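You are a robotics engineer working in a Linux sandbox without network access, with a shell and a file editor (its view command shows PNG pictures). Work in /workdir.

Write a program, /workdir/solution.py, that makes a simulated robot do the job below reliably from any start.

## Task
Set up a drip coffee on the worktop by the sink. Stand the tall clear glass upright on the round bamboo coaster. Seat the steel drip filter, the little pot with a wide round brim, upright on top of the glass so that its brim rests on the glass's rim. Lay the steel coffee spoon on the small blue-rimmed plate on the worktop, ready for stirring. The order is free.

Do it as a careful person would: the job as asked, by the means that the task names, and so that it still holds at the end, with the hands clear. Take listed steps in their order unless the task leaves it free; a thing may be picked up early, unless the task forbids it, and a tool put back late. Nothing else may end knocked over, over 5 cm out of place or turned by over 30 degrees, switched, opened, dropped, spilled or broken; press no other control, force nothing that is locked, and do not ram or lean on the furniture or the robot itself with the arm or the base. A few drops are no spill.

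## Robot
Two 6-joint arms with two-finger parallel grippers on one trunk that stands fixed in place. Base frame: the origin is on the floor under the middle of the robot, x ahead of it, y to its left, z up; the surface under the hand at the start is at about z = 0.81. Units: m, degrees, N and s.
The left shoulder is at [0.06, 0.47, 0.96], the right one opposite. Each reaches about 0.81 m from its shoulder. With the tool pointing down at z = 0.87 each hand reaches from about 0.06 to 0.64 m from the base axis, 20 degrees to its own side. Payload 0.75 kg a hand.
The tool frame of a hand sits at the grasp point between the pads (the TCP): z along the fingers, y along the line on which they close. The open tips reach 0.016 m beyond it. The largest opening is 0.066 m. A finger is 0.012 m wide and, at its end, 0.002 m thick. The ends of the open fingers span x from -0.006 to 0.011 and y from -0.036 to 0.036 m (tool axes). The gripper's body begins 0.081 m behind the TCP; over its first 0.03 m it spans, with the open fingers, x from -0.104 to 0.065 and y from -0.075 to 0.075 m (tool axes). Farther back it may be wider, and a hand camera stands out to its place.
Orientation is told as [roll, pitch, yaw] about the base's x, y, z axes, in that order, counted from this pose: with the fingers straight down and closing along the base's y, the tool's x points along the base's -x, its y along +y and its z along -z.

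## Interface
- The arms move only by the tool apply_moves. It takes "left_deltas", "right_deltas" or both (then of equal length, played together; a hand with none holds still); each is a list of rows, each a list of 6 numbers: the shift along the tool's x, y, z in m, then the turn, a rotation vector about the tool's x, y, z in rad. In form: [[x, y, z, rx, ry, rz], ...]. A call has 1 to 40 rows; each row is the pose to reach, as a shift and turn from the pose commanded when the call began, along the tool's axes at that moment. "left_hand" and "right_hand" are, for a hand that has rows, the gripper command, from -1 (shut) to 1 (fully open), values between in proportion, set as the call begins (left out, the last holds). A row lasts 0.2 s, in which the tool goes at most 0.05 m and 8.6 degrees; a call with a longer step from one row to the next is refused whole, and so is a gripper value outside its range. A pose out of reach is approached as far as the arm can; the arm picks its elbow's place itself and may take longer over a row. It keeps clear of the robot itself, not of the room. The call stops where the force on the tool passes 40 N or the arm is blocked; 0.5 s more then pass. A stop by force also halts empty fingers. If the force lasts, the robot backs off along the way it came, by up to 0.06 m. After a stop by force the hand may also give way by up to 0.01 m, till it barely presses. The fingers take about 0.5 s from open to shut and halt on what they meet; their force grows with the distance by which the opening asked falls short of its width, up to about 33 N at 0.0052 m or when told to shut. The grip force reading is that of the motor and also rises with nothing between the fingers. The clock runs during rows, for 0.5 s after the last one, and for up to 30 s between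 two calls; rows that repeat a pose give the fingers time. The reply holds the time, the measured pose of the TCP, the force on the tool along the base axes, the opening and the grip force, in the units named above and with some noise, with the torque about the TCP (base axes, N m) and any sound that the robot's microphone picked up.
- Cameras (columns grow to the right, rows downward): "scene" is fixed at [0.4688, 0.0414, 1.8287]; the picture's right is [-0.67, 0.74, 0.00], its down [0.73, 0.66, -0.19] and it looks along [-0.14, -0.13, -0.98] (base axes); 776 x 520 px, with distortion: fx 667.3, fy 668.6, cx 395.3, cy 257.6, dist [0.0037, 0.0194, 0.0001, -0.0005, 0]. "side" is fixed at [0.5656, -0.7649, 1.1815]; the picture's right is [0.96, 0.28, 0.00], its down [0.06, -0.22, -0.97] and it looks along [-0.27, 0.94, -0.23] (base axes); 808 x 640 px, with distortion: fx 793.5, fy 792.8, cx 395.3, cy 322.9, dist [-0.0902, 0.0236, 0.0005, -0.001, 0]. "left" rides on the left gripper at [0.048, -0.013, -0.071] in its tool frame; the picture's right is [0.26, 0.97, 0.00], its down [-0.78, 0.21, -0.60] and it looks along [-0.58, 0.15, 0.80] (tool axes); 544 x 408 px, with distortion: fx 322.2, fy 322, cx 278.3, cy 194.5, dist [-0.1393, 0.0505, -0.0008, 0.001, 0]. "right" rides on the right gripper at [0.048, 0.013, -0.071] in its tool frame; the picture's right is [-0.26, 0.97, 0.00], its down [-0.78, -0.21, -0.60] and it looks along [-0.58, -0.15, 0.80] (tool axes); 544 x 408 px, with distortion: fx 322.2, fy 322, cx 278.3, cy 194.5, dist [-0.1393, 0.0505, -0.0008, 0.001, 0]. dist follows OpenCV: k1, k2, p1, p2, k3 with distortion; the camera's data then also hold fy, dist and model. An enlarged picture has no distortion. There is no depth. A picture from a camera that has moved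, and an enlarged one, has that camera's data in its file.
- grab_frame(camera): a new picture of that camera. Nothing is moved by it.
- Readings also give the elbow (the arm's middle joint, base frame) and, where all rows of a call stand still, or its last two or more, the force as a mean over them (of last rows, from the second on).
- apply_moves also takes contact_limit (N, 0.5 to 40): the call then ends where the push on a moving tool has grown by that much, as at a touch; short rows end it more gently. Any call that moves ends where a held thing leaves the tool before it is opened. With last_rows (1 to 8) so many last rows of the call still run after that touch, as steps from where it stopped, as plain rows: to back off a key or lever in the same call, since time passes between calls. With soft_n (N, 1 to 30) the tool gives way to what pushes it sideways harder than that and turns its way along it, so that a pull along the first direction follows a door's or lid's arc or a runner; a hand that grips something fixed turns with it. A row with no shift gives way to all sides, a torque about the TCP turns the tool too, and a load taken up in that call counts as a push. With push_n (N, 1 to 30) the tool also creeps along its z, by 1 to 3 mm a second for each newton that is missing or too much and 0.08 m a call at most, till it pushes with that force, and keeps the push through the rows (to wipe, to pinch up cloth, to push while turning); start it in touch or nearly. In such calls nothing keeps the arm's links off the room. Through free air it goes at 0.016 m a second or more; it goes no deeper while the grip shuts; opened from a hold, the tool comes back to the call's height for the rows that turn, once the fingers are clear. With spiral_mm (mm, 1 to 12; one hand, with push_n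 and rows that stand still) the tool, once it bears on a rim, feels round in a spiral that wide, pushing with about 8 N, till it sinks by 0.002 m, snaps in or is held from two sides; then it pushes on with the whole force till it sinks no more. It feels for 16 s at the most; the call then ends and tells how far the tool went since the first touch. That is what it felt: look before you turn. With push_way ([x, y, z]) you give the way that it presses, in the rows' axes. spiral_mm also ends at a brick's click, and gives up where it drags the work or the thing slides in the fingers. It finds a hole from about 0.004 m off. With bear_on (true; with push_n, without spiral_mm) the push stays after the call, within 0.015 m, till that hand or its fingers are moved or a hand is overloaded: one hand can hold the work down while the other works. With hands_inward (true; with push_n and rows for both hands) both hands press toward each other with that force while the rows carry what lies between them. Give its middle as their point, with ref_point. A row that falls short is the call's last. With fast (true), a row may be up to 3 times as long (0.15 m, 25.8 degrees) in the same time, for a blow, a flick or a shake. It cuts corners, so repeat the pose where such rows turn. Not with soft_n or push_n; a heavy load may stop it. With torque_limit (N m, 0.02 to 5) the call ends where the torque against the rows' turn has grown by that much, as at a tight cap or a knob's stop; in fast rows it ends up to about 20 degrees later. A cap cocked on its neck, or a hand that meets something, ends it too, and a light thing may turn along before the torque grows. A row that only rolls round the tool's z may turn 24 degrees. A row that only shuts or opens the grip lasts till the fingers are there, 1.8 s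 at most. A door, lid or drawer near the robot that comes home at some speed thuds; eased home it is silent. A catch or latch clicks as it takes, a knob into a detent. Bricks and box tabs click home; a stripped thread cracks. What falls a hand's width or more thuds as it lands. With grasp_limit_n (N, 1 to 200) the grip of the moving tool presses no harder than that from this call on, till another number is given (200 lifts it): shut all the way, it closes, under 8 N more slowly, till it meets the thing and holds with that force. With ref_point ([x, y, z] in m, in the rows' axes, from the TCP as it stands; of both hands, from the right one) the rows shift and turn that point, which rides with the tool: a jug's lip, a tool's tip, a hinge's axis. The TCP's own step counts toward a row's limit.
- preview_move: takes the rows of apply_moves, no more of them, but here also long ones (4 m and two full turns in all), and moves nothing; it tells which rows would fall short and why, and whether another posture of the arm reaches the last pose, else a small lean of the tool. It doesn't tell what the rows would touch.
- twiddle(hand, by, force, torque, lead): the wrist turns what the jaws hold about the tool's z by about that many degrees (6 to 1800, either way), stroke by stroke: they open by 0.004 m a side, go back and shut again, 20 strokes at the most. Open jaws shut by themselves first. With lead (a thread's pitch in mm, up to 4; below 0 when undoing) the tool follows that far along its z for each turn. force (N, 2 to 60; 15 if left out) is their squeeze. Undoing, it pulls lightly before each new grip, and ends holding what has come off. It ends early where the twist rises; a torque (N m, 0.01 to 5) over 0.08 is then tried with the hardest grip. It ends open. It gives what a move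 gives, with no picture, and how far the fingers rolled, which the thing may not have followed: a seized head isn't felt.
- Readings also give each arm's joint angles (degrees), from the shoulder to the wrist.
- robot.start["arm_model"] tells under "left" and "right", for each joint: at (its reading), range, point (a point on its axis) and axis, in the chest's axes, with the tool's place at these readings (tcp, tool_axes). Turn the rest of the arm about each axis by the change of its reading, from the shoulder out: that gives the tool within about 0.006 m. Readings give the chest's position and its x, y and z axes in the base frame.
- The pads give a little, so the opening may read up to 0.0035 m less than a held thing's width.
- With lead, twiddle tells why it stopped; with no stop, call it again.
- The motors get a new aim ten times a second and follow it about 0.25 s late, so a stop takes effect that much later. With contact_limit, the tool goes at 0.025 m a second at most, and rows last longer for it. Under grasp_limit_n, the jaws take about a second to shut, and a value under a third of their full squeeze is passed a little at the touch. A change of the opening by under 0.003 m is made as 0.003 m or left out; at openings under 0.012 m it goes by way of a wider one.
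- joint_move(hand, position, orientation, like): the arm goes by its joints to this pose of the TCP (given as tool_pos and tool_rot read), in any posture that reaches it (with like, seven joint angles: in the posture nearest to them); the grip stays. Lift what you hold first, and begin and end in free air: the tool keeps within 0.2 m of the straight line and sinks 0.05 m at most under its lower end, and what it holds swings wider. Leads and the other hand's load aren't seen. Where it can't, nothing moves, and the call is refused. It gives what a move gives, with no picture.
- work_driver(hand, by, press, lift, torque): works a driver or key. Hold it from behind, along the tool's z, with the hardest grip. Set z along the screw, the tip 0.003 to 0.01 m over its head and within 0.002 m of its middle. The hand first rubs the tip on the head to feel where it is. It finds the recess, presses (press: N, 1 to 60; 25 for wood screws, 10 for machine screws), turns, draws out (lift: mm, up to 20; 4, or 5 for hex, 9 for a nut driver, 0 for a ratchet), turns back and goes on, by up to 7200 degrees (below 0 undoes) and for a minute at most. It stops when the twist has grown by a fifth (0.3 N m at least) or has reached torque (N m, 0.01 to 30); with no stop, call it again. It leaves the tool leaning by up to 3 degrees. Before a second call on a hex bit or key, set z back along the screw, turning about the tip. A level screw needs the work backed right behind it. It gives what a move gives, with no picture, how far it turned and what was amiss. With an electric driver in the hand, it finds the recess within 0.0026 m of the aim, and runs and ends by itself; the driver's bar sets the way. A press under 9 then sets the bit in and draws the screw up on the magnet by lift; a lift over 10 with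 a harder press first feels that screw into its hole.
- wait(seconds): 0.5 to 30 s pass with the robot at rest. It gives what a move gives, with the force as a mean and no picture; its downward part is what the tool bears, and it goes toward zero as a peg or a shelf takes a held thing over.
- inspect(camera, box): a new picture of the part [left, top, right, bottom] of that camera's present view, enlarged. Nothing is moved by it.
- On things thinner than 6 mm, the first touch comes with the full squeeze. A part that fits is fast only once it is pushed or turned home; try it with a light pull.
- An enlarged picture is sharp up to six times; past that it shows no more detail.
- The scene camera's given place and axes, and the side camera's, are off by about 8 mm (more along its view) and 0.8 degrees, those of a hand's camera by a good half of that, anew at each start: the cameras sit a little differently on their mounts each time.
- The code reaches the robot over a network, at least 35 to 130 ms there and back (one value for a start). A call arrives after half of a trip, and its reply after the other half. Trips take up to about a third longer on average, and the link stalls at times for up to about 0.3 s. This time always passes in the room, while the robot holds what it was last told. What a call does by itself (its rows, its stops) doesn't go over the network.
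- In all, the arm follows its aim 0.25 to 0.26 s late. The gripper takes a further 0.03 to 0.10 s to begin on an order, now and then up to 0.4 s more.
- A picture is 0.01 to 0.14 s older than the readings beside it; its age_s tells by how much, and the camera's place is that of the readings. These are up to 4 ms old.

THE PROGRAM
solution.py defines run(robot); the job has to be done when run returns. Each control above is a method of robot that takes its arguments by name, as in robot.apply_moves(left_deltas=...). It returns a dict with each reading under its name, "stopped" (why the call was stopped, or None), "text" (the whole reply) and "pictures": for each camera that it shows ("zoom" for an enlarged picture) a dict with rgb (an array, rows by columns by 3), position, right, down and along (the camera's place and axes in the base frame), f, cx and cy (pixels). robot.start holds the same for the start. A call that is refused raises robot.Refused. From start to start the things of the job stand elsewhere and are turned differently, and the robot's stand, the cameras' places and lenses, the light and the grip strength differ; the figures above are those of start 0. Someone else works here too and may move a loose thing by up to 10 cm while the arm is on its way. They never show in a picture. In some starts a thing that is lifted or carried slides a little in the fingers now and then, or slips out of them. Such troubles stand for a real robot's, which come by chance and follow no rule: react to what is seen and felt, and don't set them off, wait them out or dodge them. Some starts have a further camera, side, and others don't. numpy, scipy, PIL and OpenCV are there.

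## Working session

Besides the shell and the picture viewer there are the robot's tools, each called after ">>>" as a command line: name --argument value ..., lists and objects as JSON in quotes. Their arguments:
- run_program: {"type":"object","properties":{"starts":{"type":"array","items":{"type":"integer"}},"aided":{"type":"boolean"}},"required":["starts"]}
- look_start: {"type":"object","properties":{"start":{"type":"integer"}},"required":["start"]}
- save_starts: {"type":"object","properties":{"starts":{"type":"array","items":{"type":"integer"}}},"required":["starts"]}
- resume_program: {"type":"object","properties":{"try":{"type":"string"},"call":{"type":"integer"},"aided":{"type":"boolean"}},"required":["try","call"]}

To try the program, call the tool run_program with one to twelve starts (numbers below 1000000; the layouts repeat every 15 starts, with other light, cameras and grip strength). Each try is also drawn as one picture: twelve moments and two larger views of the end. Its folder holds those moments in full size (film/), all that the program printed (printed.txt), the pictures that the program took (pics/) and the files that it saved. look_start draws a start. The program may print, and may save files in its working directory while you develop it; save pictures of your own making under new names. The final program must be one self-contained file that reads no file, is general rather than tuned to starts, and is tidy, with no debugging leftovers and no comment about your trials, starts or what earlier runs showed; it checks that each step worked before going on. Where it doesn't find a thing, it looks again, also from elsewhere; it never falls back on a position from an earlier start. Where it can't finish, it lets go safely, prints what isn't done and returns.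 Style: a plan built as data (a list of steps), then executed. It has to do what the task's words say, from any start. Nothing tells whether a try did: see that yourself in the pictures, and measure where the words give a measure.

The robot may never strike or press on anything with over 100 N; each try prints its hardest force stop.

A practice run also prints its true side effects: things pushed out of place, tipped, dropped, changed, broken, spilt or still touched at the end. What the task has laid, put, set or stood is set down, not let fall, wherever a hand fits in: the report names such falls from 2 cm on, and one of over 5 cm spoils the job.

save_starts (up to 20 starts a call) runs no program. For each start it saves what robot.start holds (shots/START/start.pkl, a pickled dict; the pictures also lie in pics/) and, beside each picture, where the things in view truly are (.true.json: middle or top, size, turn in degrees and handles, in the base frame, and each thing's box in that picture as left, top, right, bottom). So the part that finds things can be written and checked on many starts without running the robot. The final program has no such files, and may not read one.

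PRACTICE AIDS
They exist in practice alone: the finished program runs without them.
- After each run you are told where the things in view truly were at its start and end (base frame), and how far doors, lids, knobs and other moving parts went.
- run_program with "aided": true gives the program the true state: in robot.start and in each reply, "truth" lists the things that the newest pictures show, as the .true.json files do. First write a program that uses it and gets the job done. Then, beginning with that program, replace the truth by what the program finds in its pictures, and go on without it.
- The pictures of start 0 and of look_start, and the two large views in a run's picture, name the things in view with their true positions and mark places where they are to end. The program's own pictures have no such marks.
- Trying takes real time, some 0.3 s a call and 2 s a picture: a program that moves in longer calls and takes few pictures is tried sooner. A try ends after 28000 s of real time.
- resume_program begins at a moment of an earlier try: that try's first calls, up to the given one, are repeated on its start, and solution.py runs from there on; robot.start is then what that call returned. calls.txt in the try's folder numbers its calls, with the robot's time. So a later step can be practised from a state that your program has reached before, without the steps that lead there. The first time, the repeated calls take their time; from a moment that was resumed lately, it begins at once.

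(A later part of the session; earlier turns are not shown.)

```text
truly, at the start (base frame, m): tall glass middle [0.511, -0.131, 0.868], turned 33.0 degrees; bamboo coaster middle [0.329, -0.02, 0.813], turned 166.0 degrees; drip coffee filter middle [0.353, 0.129, 0.843], turned -8.0 degrees; coffee spoon middle [0.309, 0.282, 0.815], turned 50.0 degrees; small plate middle [0.556, 0.118, 0.821], turned -154.0 degrees; sink tap spout middle [0.692, -0.862, 1.154], turned to 0.0 degrees (shut 0.0, open 60.0); dish brush middle [0.4, 0.5, 0.83], turned -90.0 degrees; muddy lime middle [0.42, -0.107, 0.829], turned -90.0 degrees; bag of lemons middle [0.744, -0.598, 1.236], turned -90.0 degrees; small plate middle [0.46, -0.68, 0.639], turned -90.0 degrees; muddy lime middle [0.37, -0.167, 0.828], turned -90.0 degrees; opened fish sauce bottle cap middle [0.72, 0.31, 1.004], turned -90.0 degrees
truly, at the end (base frame, m): tall glass middle [0.33, -0.021, 0.874], turned 17.0 degrees; bamboo coaster middle [0.329, -0.02, 0.813], turned 166.0 degrees; drip coffee filter middle [0.329, -0.02, 0.96], turned -51.0 degrees; coffee spoon middle [0.57, 0.106, 0.83], turned 149.0 degrees; small plate middle [0.556, 0.118, 0.821], turned -154.0 degrees; dish brush middle [0.4, 0.5, 0.83], turned -90.0 degrees; wiping cloth middle [0.49, 0.801, 0.816], its own corners [[0.371, 0.836, 0.813], [0.372, 0.832, 0.82], [0.589, 0.868, 0.819], [0.588, 0.872, 0.813]], 53% lying open
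truly, parts that move: sink tap spout turns from 0 (shut) to 60 (open) degrees: 0 at the start, 0 to 0 on the way, 0 at the end; top window-side drawer slides from 0 (shut) to 360 (open) mm: -0 at the start, -0 to -0 on the way, -0 at the end; tomato ketchup bottle flip lid turns from 0 (shut) to 150 (open) degrees: -0 at the start, -0 to -0 on the way, -0 at the end; basin cupboard right door turns from 0 (shut) to 100 (open) degrees: 0 at the start, 0 to 0 on the way, 0 at the end
-0.2 19.6  3.8] tw [-2.2  0.8 -0.9]
[142 251.9s] down        filter  [331.3   1.7 960.8] lean [0.1 0.5] v=0.001 | -true [ 3.3 21.7  0.8] tilt 1
PLACED down fi [-2  0 86] t1
[148 268.4s] still       filter  [330.6  -1.1 960. ] lean [-0.3 -1. ] v=0.6419 | -true [ 1.6 18.9 -0. ] tilt 0
PLACED still fi [-1  1 86] t0
[149 268.4s] still       spoon   [568.4 129.5 835. ] lean [0. 0.] v=0.5387 | -true [-1.6 23.5  5. ] tilt 6
glass on the coaster: done
spoon on the plate: done
filter on the glass: done
....................................................................................................................................................................................................................................................................................................................................................................................................................................................................................................................................................................................................................................................................................................................................................................................................................................................................................................................................................................................................................................................................................................................................................................................................................................................................................................................................................................................................................................................................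............................................................................................................................................................................................................................................................................................................................................................................................................................................................................................................................................................................................................

start 41: the program ran to its end; ended at 246 s after 129 calls; force stops 0; side effects: none; picture: runs/013_start41/film.png
truly, at the start (base frame, m): tall glass middle [0.55, -0.212, 0.868], turned -162.0 degrees; bamboo coaster middle [0.312, -0.139, 0.813], turned -56.0 degrees; drip coffee filter middle [0.36, 0.04, 0.843], turned 170.0 degrees; coffee spoon middle [0.47, 0.151, 0.815], turned -5.0 degrees; small plate middle [0.529, -0.018, 0.821], turned -1.0 degrees; muddy lime middle [0.37, -0.278, 0.828], turned -90.0 degrees; muddy lime middle [0.42, -0.218, 0.829], turned -90.0 degrees; dish brush middle [0.4, 0.45, 0.83], turned -90.0 degrees
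truly, at the end (base frame, m): tall glass middle [0.311, -0.141, 0.874], turned -151.0 degrees; bamboo coaster middle [0.312, -0.139, 0.813], turned -57.0 degrees; drip coffee filter middle [0.313, -0.141, 0.96], turned 152.0 degrees; coffee spoon middle [0.516, -0.005, 0.83], turned -49.0 degrees; small plate middle [0.529, -0.018, 0.821], turned -1.0 degrees; dish brush middle [0.4, 0.45, 0.83], turned -90.0 degrees; muddy lime middle [0.37, -0.278, 0.828], turned -90.0 degrees; wiping cloth middle [0.49, 0.751, 0.816], its own corners [[0.371, 0.786, 0.813], [0.372, 0.782, 0.82], [0.589, 0.818, 0.819], [0.588, 0.823, 0.813]], 53% lying open; muddy lime middle [0.42, -0.218, 0.829], turned -90.0 degrees
truly, parts that move: soap pump slides from 0 (shut) to 14 (open) mm: -0 at the start, -0 to -0 on the way, -0 at the end; top window-side drawer slides from 0 (shut) to 360 (open) mm: -0 at the start, -0 to -0 on the way, -0 at the end
-2.1] tw [ 0.   0.4 -1.2]
[122 229.1s] down        filter  [ 340.4 -134.8  958.1] lean [ 0.2 -0.2] v=0.001 | -true [27.4  5.2 -1.9] tilt 0
PLACED down fi [ 2  2 87] t0
[128 245.3s] still       filter  [ 338.2 -134.6  960. ] lean [-1.2 -0.7] v=0.6429 | -true [25.2  6.4 -0. ] tilt 0
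PLACED still fi [ 2  0 86] t0
[129 245.3s] still       spoon   [541.2   2.9 835. ] lean [-0. -0.] v=0.6739 | -true [25.2  7.9  5. ] tilt 6
glass on the coaster: done
spoon on the plate: done
filter on the glass: done
................................................................................................................................................................................................................................................................................................................................................................................................................................................................................................................................................................................................................................................................................................................................................................................................................................................................................................................................................................................................................................................................................................................................................................................................................................................................................................................................................................................................................................................................................................................................................................................................................................................................................................................................................................................................................................................................................................................................................................................................................................................................................

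start 43: the program ran to its end; ended at 310 s after 163 calls; force stops 0; side effects: none; picture: runs/013_start43/film.png
truly, at the start (base frame, m): tall glass middle [0.578, -0.036, 0.868], turned -42.0 degrees; bamboo coaster middle [0.35, 0.061, 0.813], turned 118.0 degrees; drip coffee filter middle [0.3, 0.202, 0.843], turned 30.0 degrees; coffee spoon middle [0.41, 0.318, 0.815], turned 168.0 degrees; small plate middle [0.556, 0.18, 0.821], turned -97.0 degrees; dish brush middle [0.4, 0.5, 0.83], turned -90.0 degrees; opened fish sauce bottle cap middle [0.72, 0.31, 1.004], turned -90.0 degrees; mung bean jar lid middle [0.71, 0.43, 0.915], turned -90.0 degrees; opened fish sauce bottle middle [0.72, 0.31, 0.91], turned -90.0 degrees; tomato ketchup bottle flip lid middle [0.73, 0.535, 1.01], turned to -0.0 degrees (shut 0.0, open 150.0); mung bean jar middle [0.71, 0.43, 0.865], turned -90.0 degrees; bag of lemons middle [0.744, -0.598, 1.236], turned -90.0 degrees; sink tap spout middle [0.692, -0.862, 1.154], turned to 0.0 degrees (shut 0.0, open 60.0); soap pump middle [0.756, -0.51, 0.965], slid to -0.0 (shut 0.0, open 0.014); tomato ketchup bottle middle [0.73, 0.535, 0.908], turned -90.0 degrees; small plate middle [0.46, -0.68, 0.639], turned -90.0 degrees
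truly, at the end (base frame, m): tall glass middle [0.348, 0.062, 0.874], turned -10.0 degrees; bamboo coaster middle [0.35, 0.061, 0.813], turned 118.0 degrees; drip coffee filter middle [0.348, 0.062, 0.96], turned -134.0 degrees; coffee spoon middle [0.551, 0.177, 0.835], turned 139.0 degrees; small plate middle [0.556, 0.18, 0.821], turned -97.0 degrees; dish brush middle [0.4, 0.5, 0.83], turned -90.0 degrees
truly, parts that move: tomato ketchup bottle flip lid turns from 0 (shut) to 150 (open) degrees: -0 at the start, -0 to -0 on the way, -0 at the end; sink tap spout turns from 0 (shut) to 60 (open) degrees: 0 at the start, 0 to 0 on the way, 0 at the end; soap pump slides from 0 (shut) to 14 (open) mm: -0 at the start, -0 to -0 on the way, -0 at the end; top window-side drawer slides from 0 (shut) to 360 (open) mm: -0 at the start, -0 to -0 on the way, -0 at the end
.   9.8 -1.5] tw [ 2.7 -1.6  0.2]
[156 293.0s] down        filter  [353.   69.8 957.5] lean [-0.1 -0. ] v=0.001 | -true [ 6.   7.8 -3.5] tilt 1
PLACED down fi [-1  0 87] t1
[162 308.5s] still       filter  [350.2  68.8 960. ] lean [-0.  -0.6] v=0.6866 | -true [ 2.2  6.8 -0. ] tilt 0
PLACED still fi [ 0  0 86] t0
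[163 308.5s] still       spoon   [554.7 185.7 835. ] lean [0. 0.] v=0.4675 | -true [ 3.7  8.7 -0. ] tilt 3
glass on the coaster: done
spoon on the plate: done
filter on the glass: done
................................................................................................................................................................................................................................................................................................................................................................................................................................................................................................................................................................................................................................................................................................................................................................................................................................................................................................................................................................................................................................................................................................................................................................................................................................................................................................................................................................................................................................................................................................................................................................................................................................................................................................................................................................................................................................................................................................................................................................................................................................................................................

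start 44: the program ran to its end; ended at 376 s after 192 calls; force stops 1, the hardest at 60 N; side effects: none; picture: runs/013_start44/film.png
truly, at the start (base frame, m): tall glass middle [0.549, -0.032, 0.868], turned 56.0 degrees; bamboo coaster middle [0.32, 0.037, 0.813], turned -7.0 degrees; drip coffee filter middle [0.298, 0.149, 0.843], turned -91.0 degrees; coffee spoon middle [0.41, 0.161, 0.815], turned -85.0 degrees; small plate middle [0.573, 0.261, 0.821], turned -72.0 degrees; sink tap spout middle [0.692, -0.862, 1.154], turned to 0.0 degrees (shut 0.0, open 60.0); bag of lemons middle [0.744, -0.598, 1.236], turned -90.0 degrees; soap pump middle [0.756, -0.51, 0.965], slid to -0.0 (shut 0.0, open 0.014); small plate middle [0.46, -0.68, 0.639], turned -90.0 degrees; dish brush middle [0.4, 0.5, 0.83], turned -90.0 degrees; rice bowl middle [0.44, -0.522, 0.656], turned -90.0 degrees; muddy lime middle [0.42, -0.091, 0.829], turned -90.0 degrees
truly, at the end (base frame, m): tall glass middle [0.32, 0.035, 0.874], turned 39.0 degrees; bamboo coaster middle [0.32, 0.037, 0.813], turned -7.0 degrees; drip coffee filter middle [0.32, 0.037, 0.96], turned -114.0 degrees; coffee spoon middle [0.557, 0.264, 0.83], turned -31.0 degrees; small plate middle [0.573, 0.261, 0.821], turned -72.0 degrees; dish brush middle [0.4, 0.5, 0.83], turned -90.0 degrees; wiping cloth middle [0.49, 0.801, 0.816], its own corners [[0.371, 0.836, 0.813], [0.372, 0.832, 0.82], [0.589, 0.868, 0.819], [0.588, 0.872, 0.813]], 53% lying open; tomato ketchup bottle flip lid middle [0.73, 0.535, 1.01], turned to -0.0 degrees (shut 0.0, open 150.0); flask cup middle [0.73, 0.64, 1.042], turned -90.0 degrees
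truly, parts that move: sink tap spout turns from 0 (shut) to 60 (open) degrees: 0 at the start, 0 to 0 on the way, 0 at the end; soap pump slides from 0 (shut) to 14 (open) mm: -0 at the start, -0 to -0 on the way, -0 at the end; tomato ketchup bottle flip lid turns from 0 (shut) to 150 (open) degrees: -0 at the start, -0 to -0 on the way, -0 at the end; top window-side drawer slides from 0 (shut) to 360 (open) mm: -0 at the start, -0 to -0 on the way, -0 at the end
-3.9 -6.9  2.7] tw [-2.7 -3.7  0.8]
[185 358.0s] down        filter  [326.7  41.4 958.7] lean [-0.   0.1] v=0.001 | -true [ 7.7  6.4 -1.3] tilt 0
PLACED down fi [-1  0 86] t0
[191 374.6s] still       filter  [326.9  43.3 960. ] lean [-0.1 -0.4] v=0.706 | -true [ 6.9  6.3 -0. ] tilt 0
PLACED still fi [ 0  2 86] t0
[192 374.6s] still       spoon   [566.4 268.5 835. ] lean [-0. -0.] v=0.5072 | -true [9.4 4.5 5. ] tilt 6
glass on the coaster: done
spoon on the plate: done
filter on the glass: done
.....................................................................................................................................................................................................................................................................................................................................................................................................................................................................................................................................................................................................................................................................................................................................................................................................................................................................................................................................................................................................................................................................................................................................................................................................................................................................................................................................................................................................................................................................................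...........................................................................................................................................................................................................................................................................................................................................................................................................................................................................................................................................................................................
```

```bash
cd /workdir; python dev/summ.py 013 | cut -c1-700
```

```text
== 013_start30 calls 171 315.7 s  |  done  done  done
     [ 27 48.9s] held glass [ 454.6 -136.5 870.5] lean [-2.5 1.1] v=[ 0.5207 0.0046 -0.0175 -2.5894 0.209 -0. ] | -true [-5.4 8.5 1.5] tilt 3 
     Setback: the glass is sliding out of the fingers
        !! call 127 apply_moves ['stopped in row 7 (right hand): the held thing left the tool; the commanded pose is now the measured one'] filter [0.286, 0.043, 0.843]
     Setback: the right arm stopped in row 7 (right hand): the held thing left the tool; the commanded pose is now the measured one
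     slides ['gl@22:5', 'gl@27:-18']
     gl [153 -54  55] t0 | gl [ 0 -3 61] t0 | sp [-2  0 14] t2 | fi [ 0 -2 86] t0
== 013_start31 calls 133 241.2 s  |  done  done  done
        >> MOVED glass call 17 apply_moves [0.59, -0.158, 0.868] -> [0.616, -0.252, 0.868] tilt 0 last seen at call 16
     [ 18 35.8s] pick sees glass [ 601.7 -152.4 867.5] lean [0. 0.] v=0.0657 | -true [-14.3 98.6 -0.5] tilt 0 
     Setback: the glass is not where it was seen
     slides ['fi@111:-9']
     gl [ 1 -2 61] t0 | sp [ 1 -5 13] t4 | fi [-3  4 86] t0
== 013_start32 calls 116 206.2 s  |  done  done  done
     slides ['fi@92:-5']
     gl [ 1 -1 61] t0 | sp [-18   4   9] t6 | fi [ 1  2 86] t0
== 013_start33 calls 129 243.1 s  |  done  done  done
        >> MOVED glass call 17 apply_moves [0.474, -0.216, 0.868] -> [0.497, -0.309, 0.868] tilt 0 last seen at call 16
     [ 18 34.3s] pick sees glass [ 484.6 -215.9 867.5] lean [0. 0.] v=0.063 | -true [-12.4 93.1 -0.5] tilt 0 
     Setback: the glass is not where it was seen
     slides ['fi@107:-4']
     gl [ 1  1 61] t0 | sp [ 0 -1 13] t2 | fi [ 0 -1 86] t0
== 013_start34 calls 156 277.2 s  |  done  done  done
     slides ['gl@34:-37', 'gl@37:-20']
     gl [-15  13  61] t0 | gl [ 1  1 61] t0 | sp [-3 -4 14] t5 | fi [ 2 -3 86] t0
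== 013_start35 calls 113 199.9 s  |  done  done  done
     slides ['gl@25:-8']
     gl [ 2 -1 61] t0 | sp [-15   4   9] t6 | fi [ 3  0 86] t0
== 013_start36 calls 174 334.4 s  |  done  done  done
        >> MOVED glass call 15 apply_moves [0.569, -0.167, 0.868] -> [0.555, -0.222, 0.868] tilt 0 last seen at call 14
     [ 16 29.9s] pick sees glass [ 573.1 -161.9 867.5] lean [0. 0.] v=0.0292 | -true [18.1 63.1 -0.5] tilt 0 
     Setback: the glass is not where it was seen
        >> MOVED glass call 17 apply_moves [0.555, -0.225, 0.868] -> [0.548, -0.255, 0.868] tilt 0 last seen at call 16
     [ 71 142.4s] shut spoon [306.3 244. 814.2] lean [0.5 0. ] v=0.0 | -true [-1.7 -5. -0.8] tilt 0
     Setback: the spoon is not in the fingers
     [ 91 186.7s] shut spoon [306.8 242.5 814.1] lean [-0.1 0.2] v=0.0 | -true [-1.2 -6.5 -0.9] tilt 0
     Setback: the spoon is not in the fingers
     gl [-2 -1 61] t0 | fi [ 1  6 86] t0 | sp [-14  12   9] t6
== 013_start37 calls 119 214.8 s  |  done  done  done
     gl [ 2 -5 61] t0 | sp [ 1  2 14] t1 | fi [ 4  2 86] t0
== 013_start39 calls 149 269.2 s  |  done  done  done
     [103 179.7s] held filter [335.6 126. 891.3] lean [1.2 6.3] v=[ 0.6317 0.0022 -0.0152 -2.9602 -5.2718 -0. ] | -true [ 0.6 23. 0.3] tilt 7 
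     Setback: the filter is sliding out of the fingers
     slides ['fi@101:-19', 'fi@103:-15']
     gl [ 1  0 61] t0 | sp [ 14 -12   9] t6 | fi [  4 118 -31] t0 | fi [-1  1 86] t0
== 013_start41 calls 129 246.4 s  |  done  done  done
        >> MOVED glass call 15 apply_moves [0.55, -0.212, 0.868] -> [0.603, -0.198, 0.868] tilt 0 last seen at call 14
     [ 16 33.5s] pick sees glass [ 581.8 -198.4 867.5] lean [0. 0.] v=0.0537 | -true [-21.2 -0.4 -0.5] tilt 0 
     Setback: the glass is not where it was seen
     gl [-1 -3 61] t0 | sp [-13  13   9] t6 | fi [ 2  0 86] t0
== 013_start43 calls 163 309.5 s  |  done  done  done
     [ 25 43.9s] held glass [502.7 26. 868.2] lean [-1.3 0.3] v=[ 0.3847 0.0023 -0.0194 -1.6055 -0.1366 -0. ] | -true [ 2.7 10. 0.2] tilt 1 
     Setback: the glass is sliding out of the fingers
        >> MOVED glass call 43 grab_frame [0.499, 0.018, 0.868] -> [0.505, 0.018, 0.868] tilt 1 last seen at call 42
        >> MOVED glass call 44 apply_moves [0.505, 0.018, 0.868] -> [0.597, 0.016, 0.868] tilt 0 last seen at call 43
     [ 45 89.8s] pick sees glass [497. 22.8 867.5] lean [0. 0.] v=0.0869 | -true [-100. 6.8 -0.5] tilt 0 
     Setback: the glass is not where it was seen
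     slides ['gl@25:-19', 'fi@141:-4']
     gl [148 -43  55] t0 | sp [-5 -3 14] t3 | gl [-2  1 61] t0 | fi [ 0  0 86] t0
== 013_start44 calls 192 375.5 s  |  done  done  done
        >> MOVED glass call 17 apply_moves [0.549, -0.032, 0.868] -> [0.591, -0.09, 0.868] tilt 0 last seen at call 16
     [ 18 35.0s] pick sees glass [549.6 -28.2 867.5] lean [0. 0.] v=0.1133 | -true [-41.4 61.8 -0.5] tilt 0 
     Setback: the glass is not where it was seen
     [ 42 88.1s] held glass [473.5 -25.8 868.8] lean [-1. 1.1] v=[ 0.3967 0.0024 -0.0211 -1.5363 0.9876 -0. ] | -true [4.5 4.2 0.8] tilt 1 
     Setback: the glass is sliding out of the fingers
        !! call 70 apply_moves ['stops so far: 1, the hardest at 60 N', 'stopped in row 1 (left hand): the force on the tool passed its limit at 60 N (the readings are from after the stop); the commanded pose is now the mea'] spoon [0.
     Setback: the left arm stopped in row 1 (left hand): the force on the tool passed its limit at 60 N (the readings are from after the stop); the commanded pose is now the measured one
     slides ['gl@42:-21', 'gl@133:6']
     gl [146 -63  55] t0 | sp [-16   3   9] t6 | gl [ 0 -2 61] t0 | fi [ 0  2 86] t0
conf-co 0.43(34) 0.64(44) | pick-gl 0.03(36) 0.05(41) | held-gl 0.3(31) 0.31(41) | stil-gl 0.0(30) 0.02(43) | watc-gl 0.22(34) 0.32(33) | conf-pl 0.69(37) 0.78(39) | pick-sp 0.65(37) 0.68(31) | held-sp 0.33(30) 0.47(44) | watc-sp 0.25(37) 0.31(30) | stil-sp 0.45(43) 0.49(36) | conf-gl 0.24(37) 0.34(33) | pick-fi 0.58(37) 0.63(30) | held-fi 0.28(31) 0.31(41) | stil-fi 0.05(39) 0.07(30) | watc-fi 0.1(37) 0.32(31)
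```

```bash
cd /workdir; ls; ls runs | tail -30; wc -l src/*.py; cat src/build.sh
```

```text
dev
mont.py
pics
runs
shots
solution.py
src
start0
v
011_start11
011_start22
011_start4
011_start6
011_start8
011_start9
012_start15
012_start16
012_start17
012_start18
012_start19
012_start20
012_start21
012_start23
012_start25
012_start27
012_start28
012_start29
013_start30
013_start31
013_start32
013_start33
013_start34
013_start35
013_start36
013_start37
013_start39
013_start41
013_start43
013_start44
   88 src/dev_tail.py
  459 src/p1_vision.py
  209 src/p2_arm.py
  485 src/p3_job.py
 1241 total
#!/bin/sh
cd /workdir/src; cat p1_vision.py p2_arm.py p3_job.py dev_tail.py > ../solution.py; cp ../solution.py ../dev/sol.py
```

```bash
cd /workdir; cat src/p1_vision.py
```

```text
"""Set up a drip coffee: glass on the coaster, spoon on the plate, filter on the glass.

The scene camera finds the things and maps the grain of the worktop. The hand cameras
find their own true pose on that map, and the pose of what the fingers hold, so that the
errors of the arm's readings drop out. All poses are 4 x 4 matrices; units are m and rad.
"""
import copy
import itertools
from collections import Counter, namedtuple
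from contextlib import suppress

import cv2
import numpy as np
from scipy.optimize import least_squares
from scipy.spatial.transform import Rotation

Step = namedtuple("Step", "thing onto")
PLAN = [Step("glass", "coaster"), Step("spoon", "plate"), Step("filter", "glass")]

TOP = 0.81
AREA = np.array([[0.22, -0.45], [0.78, 0.55]])
DEG = np.pi / 180


class Setback(Exception):
    """A step did not go as planned and has to begin anew."""


# ---------------------------------------------------------------- geometry

def frame(position=(0, 0, 0), turn=(0, 0, 0)):
    """Pose(s) from position(s) and rotation vector(s)."""
    position, turn = np.broadcast_arrays(np.asarray(position, float), np.asarray(turn, float))
    pose = np.zeros(position.shape[:-1] + (4, 4))
    pose[..., :3, :3] = Rotation.from_rotvec(turn.reshape(-1, 3).copy()).as_matrix().reshape(turn.shape + (3,))
    pose[..., :3, 3] = position
    pose[..., 3, 3] = 1
    return pose


def apply(pose, points):
    return points @ np.swapaxes(pose[..., :3, :3], -1, -2) + pose[..., None, :3, 3]


def turn_of(pose):
    return Rotation.from_matrix(pose[:3, :3]).as_rotvec()


def yaw_of(pose):
    return np.arctan2(pose[1, 0], pose[0, 0])


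def lean_of(pose):
    return np.arccos(np.clip(pose[2, 2], -1, 1))


def gap(a, b):
    """Horizontal distance of two poses."""
    return np.linalg.norm(a[:2, 3] - b[:2, 3])


def facing(eye, aim):
    """The pose of a hand camera at `eye` that looks at `aim`."""
    along = (aim - eye) / np.linalg.norm(aim - eye)
    right = np.array([-along[1], along[0], 0]) / np.hypot(*along[:2])
    pose = frame(eye)
    pose[:3, :3] = np.column_stack([right, np.cross(along, right), along])
    return pose


def circle(radius, z, count=48):
    angle = np.linspace(0, 2 * np.pi, count, endpoint=False)
    return np.c_[radius * np.cos(angle), radius * np.sin(angle), np.full(count, z)]


def ring(radius, z, count=48):
    """Points of a level circle, each with its tangent."""
    points = circle(radius, z, count)
    return np.c_[points, -points[:, 1] / radius, points[:, 0] / radius, np.zeros(count)]


def line(a, b, count):
    """Points of a straight edge, each with its tangent."""
    a, b = np.array(a, float), np.array(b, float)
    return np.c_[np.linspace(a, b, count), np.tile((b - a) / np.linalg.norm(b - a), (count, 1))]


# ---------------------------------------------------------------- shapes

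class Round:
    """A turned thing, with its origin in the middle of its foot."""

    def __init__(self, radius, height, rings, wall=None):
        self.radius, self.height, self.rings, self.wall = radius, height, rings, wall

    def wall_radius(self, z):
        (r0, z0), (r1, z1) = self.wall
        return r0 + (r1 - r0) * (z - z0) / (z1 - z0)

    def outline(self, eye):
        """The edges that a camera at `eye` sees, as points with tangents."""
        edges = np.vstack([ring(*r) for r in self.rings])
        if self.wall is None:
            return edges
        (r0, z0), (r1, z1) = self.wall
        edges = edges[(edges[:, 2] > z1 - 0.002) | ~self.hides(eye, edges[:, :3])]
        side = self.wall_radius(eye[2]) / max(np.hypot(*eye[:2]), 1e-6)
        if side < 0.9:
            for angle in np.arctan2(eye[1], eye[0]) + np.array([-1, 1]) * np.arccos(side):
                way = np.array([np.cos(angle), np.sin(angle)])
                edges = np.vstack([edges, line([*r0 * way, z0], [*r1 * way, z1], 28)[2:-1]])
        return edges

    def hides(self, eye, points):
        """Which points lie behind the wall, seen from `eye`."""
        z = np.linspace(self.wall[0][1], self.wall[1][1], 16)
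        share = (z - points[:, 2:]) / (eye[2] - points[:, 2:])
        crossing = points[:, None, :2] + share[..., None] * (eye[:2] - points[:, None, :2])
        return ((np.linalg.norm(crossing, axis=2) < self.wall_radius(z)) & (share > 0)).any(1)


class Pinched:
    """A turned thing held by its wall, as the hand's camera sees it: the fingers hide half of its rim."""

    def __init__(self, shape):
        self.shape = shape

    def outline(self, eye):
        edges = self.shape.outline(eye)
        return edges[(edges[:, 0] < 0.004) | (edges[:, 2] < self.shape.height - 0.002)]


class Spoon:
    """An arched flat handle and an oval bowl; the origin lies under the middle, x runs to the bowl."""

    radius, height = 0.075, 0.01
    handle = np.array([[-0.075, 0.0035, 0.002], [-0.053, 0.0044, 0.006],
                       [0.028, 0.0023, 0.010], [0.044, 0.0022, 0.006]])

    def outline(self, eye):
        bowl = ring(1.0, 0.0, 20) * [0.015, 0.011, 1, 1, 0.73, 1] + [0.06, 0, 0.0055, 0, 0, 0]
        edges = [bowl, line(self.handle[0] * [1, -0.5, 1], self.handle[0] * [1, 0.5, 1], 4)]
        for side in ([1, 1, 1], [1, -1, 1]):
            for a, b, count in zip(self.handle, self.handle[1:], (5, 14, 4)):
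                edges.append(line(a * side, b * side, count))
        return np.vstack(edges)


class Fingers:
    """The two wedge-shaped fingers in the tool frame, at a given opening."""

    tip = np.array([0.003, 0, 0.016])
    NEAR, FAR = 11.7 * DEG, 19.4 * DEG

    def __init__(self, opening):
        self.half = opening / 2

    def corners(self, back, side):
        """Corners of a finger's cross-section `back` behind its tip."""
        inner, outer = self.half + 0.093 * back, self.half + 0.002 + 0.417 * back
        near, far = 0.008 + np.tan(self.NEAR) * back, -0.0017 - np.tan(self.FAR) * back
        return np.array([[x, side * y, 0.016 - back] for x in (near, far) for y in (outer, inner)])

    def outline(self, eye):
        edges = []
        for side in (-1, 1):
            tip, root = self.corners(0, side), self.corners(0.028, side)
            edges += [line(tip[0], root[0], 14), line(tip[3], root[3], 14), line(tip[1], tip[3], 8)]
        return np.vstack(edges)


SHAPES = {
    "plate": Round(0.08, 0.023, [(0.0797, 0.022), (0.0775, 0.022), (0.074, 0.021)]),
    "coaster": Round(0.047, 0.006, [(0.0467, 0.005), (0.044, 0.006), (0.0417, 0.006), (0.025, 0.006)]),
    "filter": Round(0.046, 0.066, [(0.0338, 0.066), (0.0318, 0.066), (0.0457, 0.006)],
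                    wall=[(0.030, 0.006), (0.0338, 0.066)]),
    "glass": Round(0.0375, 0.115, [(0.0373, 0.1145), (0.0362, 0.115), (0.035, 0.1145), (0.027, 0.0)],
                   wall=[(0.027, 0.0), (0.0375, 0.115)]),
    "spoon": Spoon(),
}
SEAT = {"glass": 0.006, "filter": 0.111, "spoon": 0.02}


# ---------------------------------------------------------------- pictures

def is_wood(rgb):
    r, g, b = np.moveaxis(rgb, -1, 0)
    return (r > 1.15 * g) & (r > 1.2 * b) & (r > 40) & (g - b < 0.6 * (r - b) + 4)


def is_pale(rgb):
    return (rgb.min(-1) > 0.7 * rgb.max(-1)) & (rgb.max(-1) > 90)


def is_yellow(rgb):
    r, g, b = np.moveaxis(rgb, -1, 0)
    return (r > 100) & (g > 0.65 * r) & (g < 1.05 * r) & (g - b > 0.12 * r)


class View:
    """A picture with the pose of its camera: as the robot told it, and as far as it is truly known."""

    def __init__(self, picture):
        self.rgb = picture["rgb"].astype(np.float32)
        u, _, v = np.linalg.svd(np.array([picture["right"], picture["down"], picture["along"]], float).T)
        self.pose = frame(picture["position"])
        self.pose[:3, :3] = u @ v
        self.told = self.pose
        self.focal = np.array([picture["f"], picture.get("fy", picture["f"])], float)
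        self.centre = np.array([picture["cx"], picture["cy"]], float)
        self.dist = np.array(picture.get("dist", np.zeros(5)), float)
        self.clear = np.ones(self.rgb.shape[:2], np.float32)
        self.edge_maps = {}

    def placed(self, pose):
        view = copy.copy(self)
        view.pose = pose
        return view

    def project(self, points):
        local = (points - self.pose[:3, 3]) @ self.pose[:3, :3]
        depth = np.maximum(local[..., 2], np.hypot(local[..., 0], local[..., 1]) / 3 + 1e-6)
        x, y = local[..., 0] / depth, local[..., 1] / depth
        k1, k2, p1, p2, k3 = self.dist
        r2 = x * x + y * y
        gain = 1 + r2 * (k1 + r2 * (k2 + r2 * k3))
        bent = [x * gain + 2 * p1 * x * y + p2 * (r2 + 2 * x * x), y * gain + 2 * p2 * x * y + p1 * (r2 + 2 * y * y)]
        return np.stack(bent, -1) * self.focal + self.centre

    def sample(self, image, points):
        """Values of an image at a 2-D array of points in space; zero outside of it."""
        return cv2.remap(image, self.project(points).astype(np.float32), None, cv2.INTER_LINEAR)

    def cover(self, points, margin=7):
        """Leave out the part of the picture that these points span."""
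        hull = cv2.convexHull(np.round(self.project(points)).astype(np.int32))
        self.clear, self.edge_maps = self.clear.copy(), {}
        cv2.fillConvexPoly(self.clear, hull, 0)
        cv2.polylines(self.clear, [hull], True, 0, margin)

    def uncovered(self):
        view = copy.copy(self)
        view.clear, view.edge_maps = np.ones_like(self.clear), {}
        return view

    def contour(self, name, pose):
        return apply(pose, SHAPES[name].outline(self.eye(pose))[:, :3])

    def without(self, things):
        """The view with some things left out."""
        view = copy.copy(self)
        for name, pose in things.items():
            view.cover(self.contour(name, pose))
        return view

    def edges(self, blur):
        """Per pixel, the direction of the edge (as a doubled angle) times its distinctness."""
        if blur not in self.edge_maps:
            if blur:
                self.edge_maps[blur] = cv2.GaussianBlur(self.edges(0), (0, 0), blur)
            else:
                smooth = cv2.GaussianBlur(self.rgb, (0, 0), 0.8)
                gx, gy = cv2.Sobel(smooth, -1, 1, 0) / 8, cv2.Sobel(smooth, -1, 0, 1) / 8
                power = (gx * gx + gy * gy).sum(2) + 1e-6
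                weight = self.clear / (power + 12 * np.sqrt(power))
                self.edge_maps[0] = np.dstack([(gx * gx - gy * gy).sum(2) * weight, (2 * gx * gy).sum(2) * weight])
        return self.edge_maps[blur]

    def eye(self, pose):
        """The camera's place in the frame of a thing."""
        return (np.linalg.inv(pose) @ self.pose)[:3, 3]

    def agreement(self, edges, poses, blur=0):
        """How well the edges match the picture (-1 to 1) at each of some poses of like direction."""
        points = apply(poses[0], edges[:, :3])
        along = self.project(points + 1e-4 * edges[:, 3:] @ poses[0, :3, :3].T) - self.project(points)
        angle = 2 * np.arctan2(along[:, 1], along[:, 0])
        across = -np.c_[np.cos(angle), np.sin(angle)]
        parts = np.array_split(poses, len(poses) // 8000 + 1)
        return np.concatenate([(self.sample(self.edges(blur), apply(part, edges[:, :3])) * across).sum(2).mean(1)
                               for part in parts])

    def fit(self, shape, pose, spread, pivot=(0, 0, 0), draws=400):
        """The pose near `pose` at which the shape's edges match best, and how well they do.

        `spread` is how far to search: along, then about, the thing's axes at `pivot`.
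        Of poses that match alike, the nearer one wins.
        """
        random = np.random.default_rng(0)
        base, back = pose @ frame(pivot), frame(-np.asarray(pivot, float))
        mean, cover = np.zeros(6), np.diag(np.square(spread))
        for _ in range(14):
            steps = np.vstack([mean, random.multivariate_normal(mean, cover, draws, method="eigh")])
            poses = base @ frame(steps[:, :3], steps[:, 3:]) @ back
            edges = shape.outline(self.eye(poses[0]))
            scatter = np.median(self.project(apply(poses[:40], edges[::5, :3])).std(0))
            blur = max(b for b in (0, 1, 2, 4, 8) if b <= scatter / 2.5)
            doubt = 0.003 * np.square(steps / (np.array(spread) + 1e-6)).sum(1)
            best = steps[np.argsort(doubt - self.agreement(edges, poses, blur))[:draws // 16]]
            cover = 0.8 * np.cov(best.T) + 0.2 * cover
            mean = best.mean(0)
        pose = base @ frame(mean[:3], mean[3:]) @ back
        in_sight = self.sample(self.clear, apply(pose, edges[:, :3])[None]).mean()
        return pose, self.agreement(edges, pose[None])[0] / max(in_sight, 0.4)

    def fit_standing(self, name, pose, reach):
        """As `fit`, for a thing that stands level at a known height."""
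        return self.fit(SHAPES[name], pose, [reach, reach, 0, 0, 0, 12 * reach if name == "spoon" else 0], draws=240)

    def colours(self, pose, radius, z):
        return self.sample(self.rgb, apply(pose, circle(radius, z))[None])[0]


def grid(cell, z=TOP):
    """Points over the working area, rows along x and columns along y."""
    x, y = np.meshgrid(*(np.arange(low, high - 1e-9, cell) for low, high in AREA.T), indexing="ij")
    return np.dstack([x, y, np.full_like(x, z)])


def likeness(view, name, pose):
    """How well the colours at a pose suit the thing, from 0 to 1."""
    raised = pose[2, 3] > TOP + 0.003
    if name == "coaster":
        return is_yellow(view.colours(pose, 0.038, 0.006)).mean()
    if name == "plate":
        band, inside = view.colours(pose, 0.0757, 0.0215), view.colours(pose, 0.064, 0.015)
        blueness = np.diff(band[:, [0, 2]]) - np.diff(inside[:, [0, 2]])
        return is_pale(inside).mean() * (blueness > 8).mean()
    if name == "filter":
        brim, inside = view.colours(pose, 0.041, 0.006), view.colours(pose, 0.02, 0.066)
        return min(1, 2 * is_pale(brim).mean()) * min(1, 4 * (inside.max(1) < 150).mean())
    if name == "glass" and raised:
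        wall = view.colours(pose, 0.031, 0.06)
        return min(1, 4 * ((wall.max(1) < 140) & ~is_yellow(wall) & ~is_wood(wall)).mean())
    if name == "glass":
        inside, outside = (view.colours(pose, radius, 0.115) for radius in (0.031, 0.043))
        dim = (inside.max(1) < 140) & (inside[:, 1] < inside[:, 0] + 15)
        return min(1, 1.5 * (dim & (inside[:, 0] < outside[:, 0])).mean())
    if raised:
        return 1
    along = np.linspace([-0.07, 0, 0.005], [0.07, 0, 0.008], 30)
    steel, left, right = (view.sample(view.rgb, apply(pose, along + [0, y, 0])[None])[0] for y in (0, 0.016, -0.016))
    tint = [(c[:, 1] + 5) / (c[:, 0] + 5) for c in (steel, left, right)]
    return (tint[0] > np.minimum(tint[1], tint[2]) + 0.08).mean()


def candidates(view, name, places, blur=1, count=8):
    """Rough poses of a thing at some of the given places, the likeliest first."""
    shape, found = SHAPES[name], []
    yaws = np.arange(0, 360, 4) * DEG if name == "spoon" else [0.0]
    edges = shape.outline(None)[::2] if name == "spoon" else ring(*shape.rings[0], 32)
    for yaw in yaws:
        poses = np.tile(frame(turn=(0, 0, yaw)), (len(places) + 1, 1, 1))
        poses[:, :3, 3] = np.vstack([places.mean(0), places])
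        scores = view.agreement(edges, poses, blur)
        found += [(scores[i], poses[i]) for i in np.argsort(-scores)[:max(3, 600 // len(yaws))]]
    kept = []
    for _, pose in sorted(found, key=lambda item: -item[0]):
        if len(kept) < count and all(gap(pose, other) > 0.012 or pose[:3, 0] @ other[:3, 0] < 0.9 for other in kept):
            kept.append(pose)
    return kept


def find(view, name):
    """The best pose of a thing anywhere on the worktop, with a measure of confidence."""
    places = grid(0.003).reshape(-1, 3)
    if name == "spoon":
        flat = view.sample(view.rgb, grid(0.001, TOP + 0.006))
        tint = np.minimum((flat[..., 1] + 5) / (flat[..., 0] + 5), 1)
        ridge = cv2.morphologyEx(cv2.GaussianBlur(tint, (0, 0), 1.2), cv2.MORPH_TOPHAT, np.ones((13, 13)))
        places = grid(0.002).reshape(-1, 3)[np.argsort(-ridge[::2, ::2].ravel())[:900]]
    fits = [view.fit_standing(name, rough, 0.003) for rough in candidates(view, name, places)]
    return max(((pose, score * likeness(view, name, pose)) for pose, score in fits), key=lambda fit: fit[1])


def find_near(view, name, pose, reach):
    """The best pose of a thing on another, within reach of a pose, with a measure of confidence.

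    The coaster's rings look much like the rim of the glass, so for the glass the given pose is favoured.
    """
    steps = np.arange(-reach, reach, 0.002)
    places = pose[:3, 3] + [[x, y, 0] for x, y in itertools.product(steps, steps)]
    fits = [view.fit_standing(name, rough, 0.002) for rough in [pose, *candidates(view, name, places, 2, 5)]]
    fits = [(found, score * likeness(view, name, found)) for found, score in fits]
    return max(fits, key=lambda fit: fit[1] * (2 if name == "glass" and gap(fit[0], pose) < 0.007 else 1))


class Grain:
    """A map of the worktop's wood grain, on which a hand camera finds its own pose."""

    CELL, PATCH = 0.001, 14

    def __init__(self):
        self.points = grid(self.CELL)
        self.map = np.zeros(self.points.shape[:2], np.float32)

    def pattern(self, view):
        """The view's fine grain, laid flat, and where it shows wood."""
        flat = view.sample(view.rgb, self.points)
        wood = is_wood(cv2.GaussianBlur(flat, (0, 0), 1)) & (view.sample(view.clear, self.points) > 0.99)
        wood = cv2.erode(wood.astype(np.float32), np.ones((5, 5)))

        def smooth(image, across, along):
            weight = cv2.GaussianBlur(wood, (0, 0), sigmaX=across, sigmaY=along) + 1e-4
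            return cv2.GaussianBlur(image * wood, (0, 0), sigmaX=across, sigmaY=along) / weight

        grey = flat @ np.array([0.5, 0.4, 0.1], np.float32)
        detail = smooth(grey, 0.8, 0.8) - smooth(grey, 3, 3)
        detail -= 0.8 * smooth(detail, 0.3, 5)
        return np.clip(detail / np.sqrt(smooth(detail * detail, 6, 6) + 0.05), -2, 2) * wood, wood

    def learn(self, view):
        pattern, wood = self.pattern(view)
        self.map = np.where(wood > 0, pattern, self.map)

    def matches(self, view, search):
        """Points where patches of the view seem to lie, and where the map has them."""
        pattern, wood = self.pattern(view)
        half, (rows, columns) = self.PATCH, pattern.shape
        pairs = []
        for i, j in itertools.product(range(half, rows - half, half), range(half, columns - half, half)):
            window = np.s_[i - half:i + half + 1, j - half:j + half + 1]
            if wood[window].mean() < 0.7:
                continue
            top, left = max(0, i - half - search), max(0, j - half - search)
            region = self.map[top:i + half + search + 1, left:j + half + search + 1]
            match = cv2.matchTemplate(region, pattern[window], cv2.TM_CCORR)
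            _, peak, _, (b, a) = cv2.minMaxLoc(match)
            inside = 0 < a < match.shape[0] - 1 and 0 < b < match.shape[1] - 1
            if inside and peak > 0.25 * np.square(pattern[window]).sum():
                fine = [(p - r) / (2 * (p - 2 * q + r) - 1e-9) for p, q, r in (match[a - 1:a + 2, b], match[a, b - 1:b + 2])]
                pairs.append([self.points[i, j], self.points[top + a + half, left + b + half] + self.CELL * np.r_[fine, 0]])
        return np.array(pairs).reshape(-1, 2, 3)

    def locate(self, view, leeway):
        """The view at its true pose, or None where it shows too little known wood.

        `leeway` is how far off, along and about its axes, the view's present pose may well be.
        """
        expected, step = view.pose, np.zeros(6)
        for search, tolerance in ((45, 0.008), (6, 0.004)):
            pairs = self.matches(view, search)
            if len(pairs) < 15:
                return None
            seen, mapped = apply(np.linalg.inv(view.pose), pairs[:, 0]), pairs[:, 1].copy()
            rays = seen[:, :2] / seen[:, 2:]
            found, _, _, agreeing = cv2.solvePnPRansac(mapped, rays, np.eye(3), None, iterationsCount=1500,
                                                       reprojectionError=tolerance, flags=cv2.SOLVEPNP_AP3P)
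            if not found or len(agreeing) < 12:
                return None
            rays, mapped = rays[agreeing[:, 0]], mapped[agreeing[:, 0]]

            def misfit(step):
                local = apply(np.linalg.inv(expected @ frame(step[:3], step[3:])), mapped)
                return np.r_[(local[:, :2] / local[:, 2:] - rays).ravel(), 0.003 * step / leeway]

            step = least_squares(misfit, step, loss="soft_l1", f_scale=0.0015, x_scale=0.01).x
            view = view.placed(expected @ frame(step[:3], step[3:]))
        return view
```

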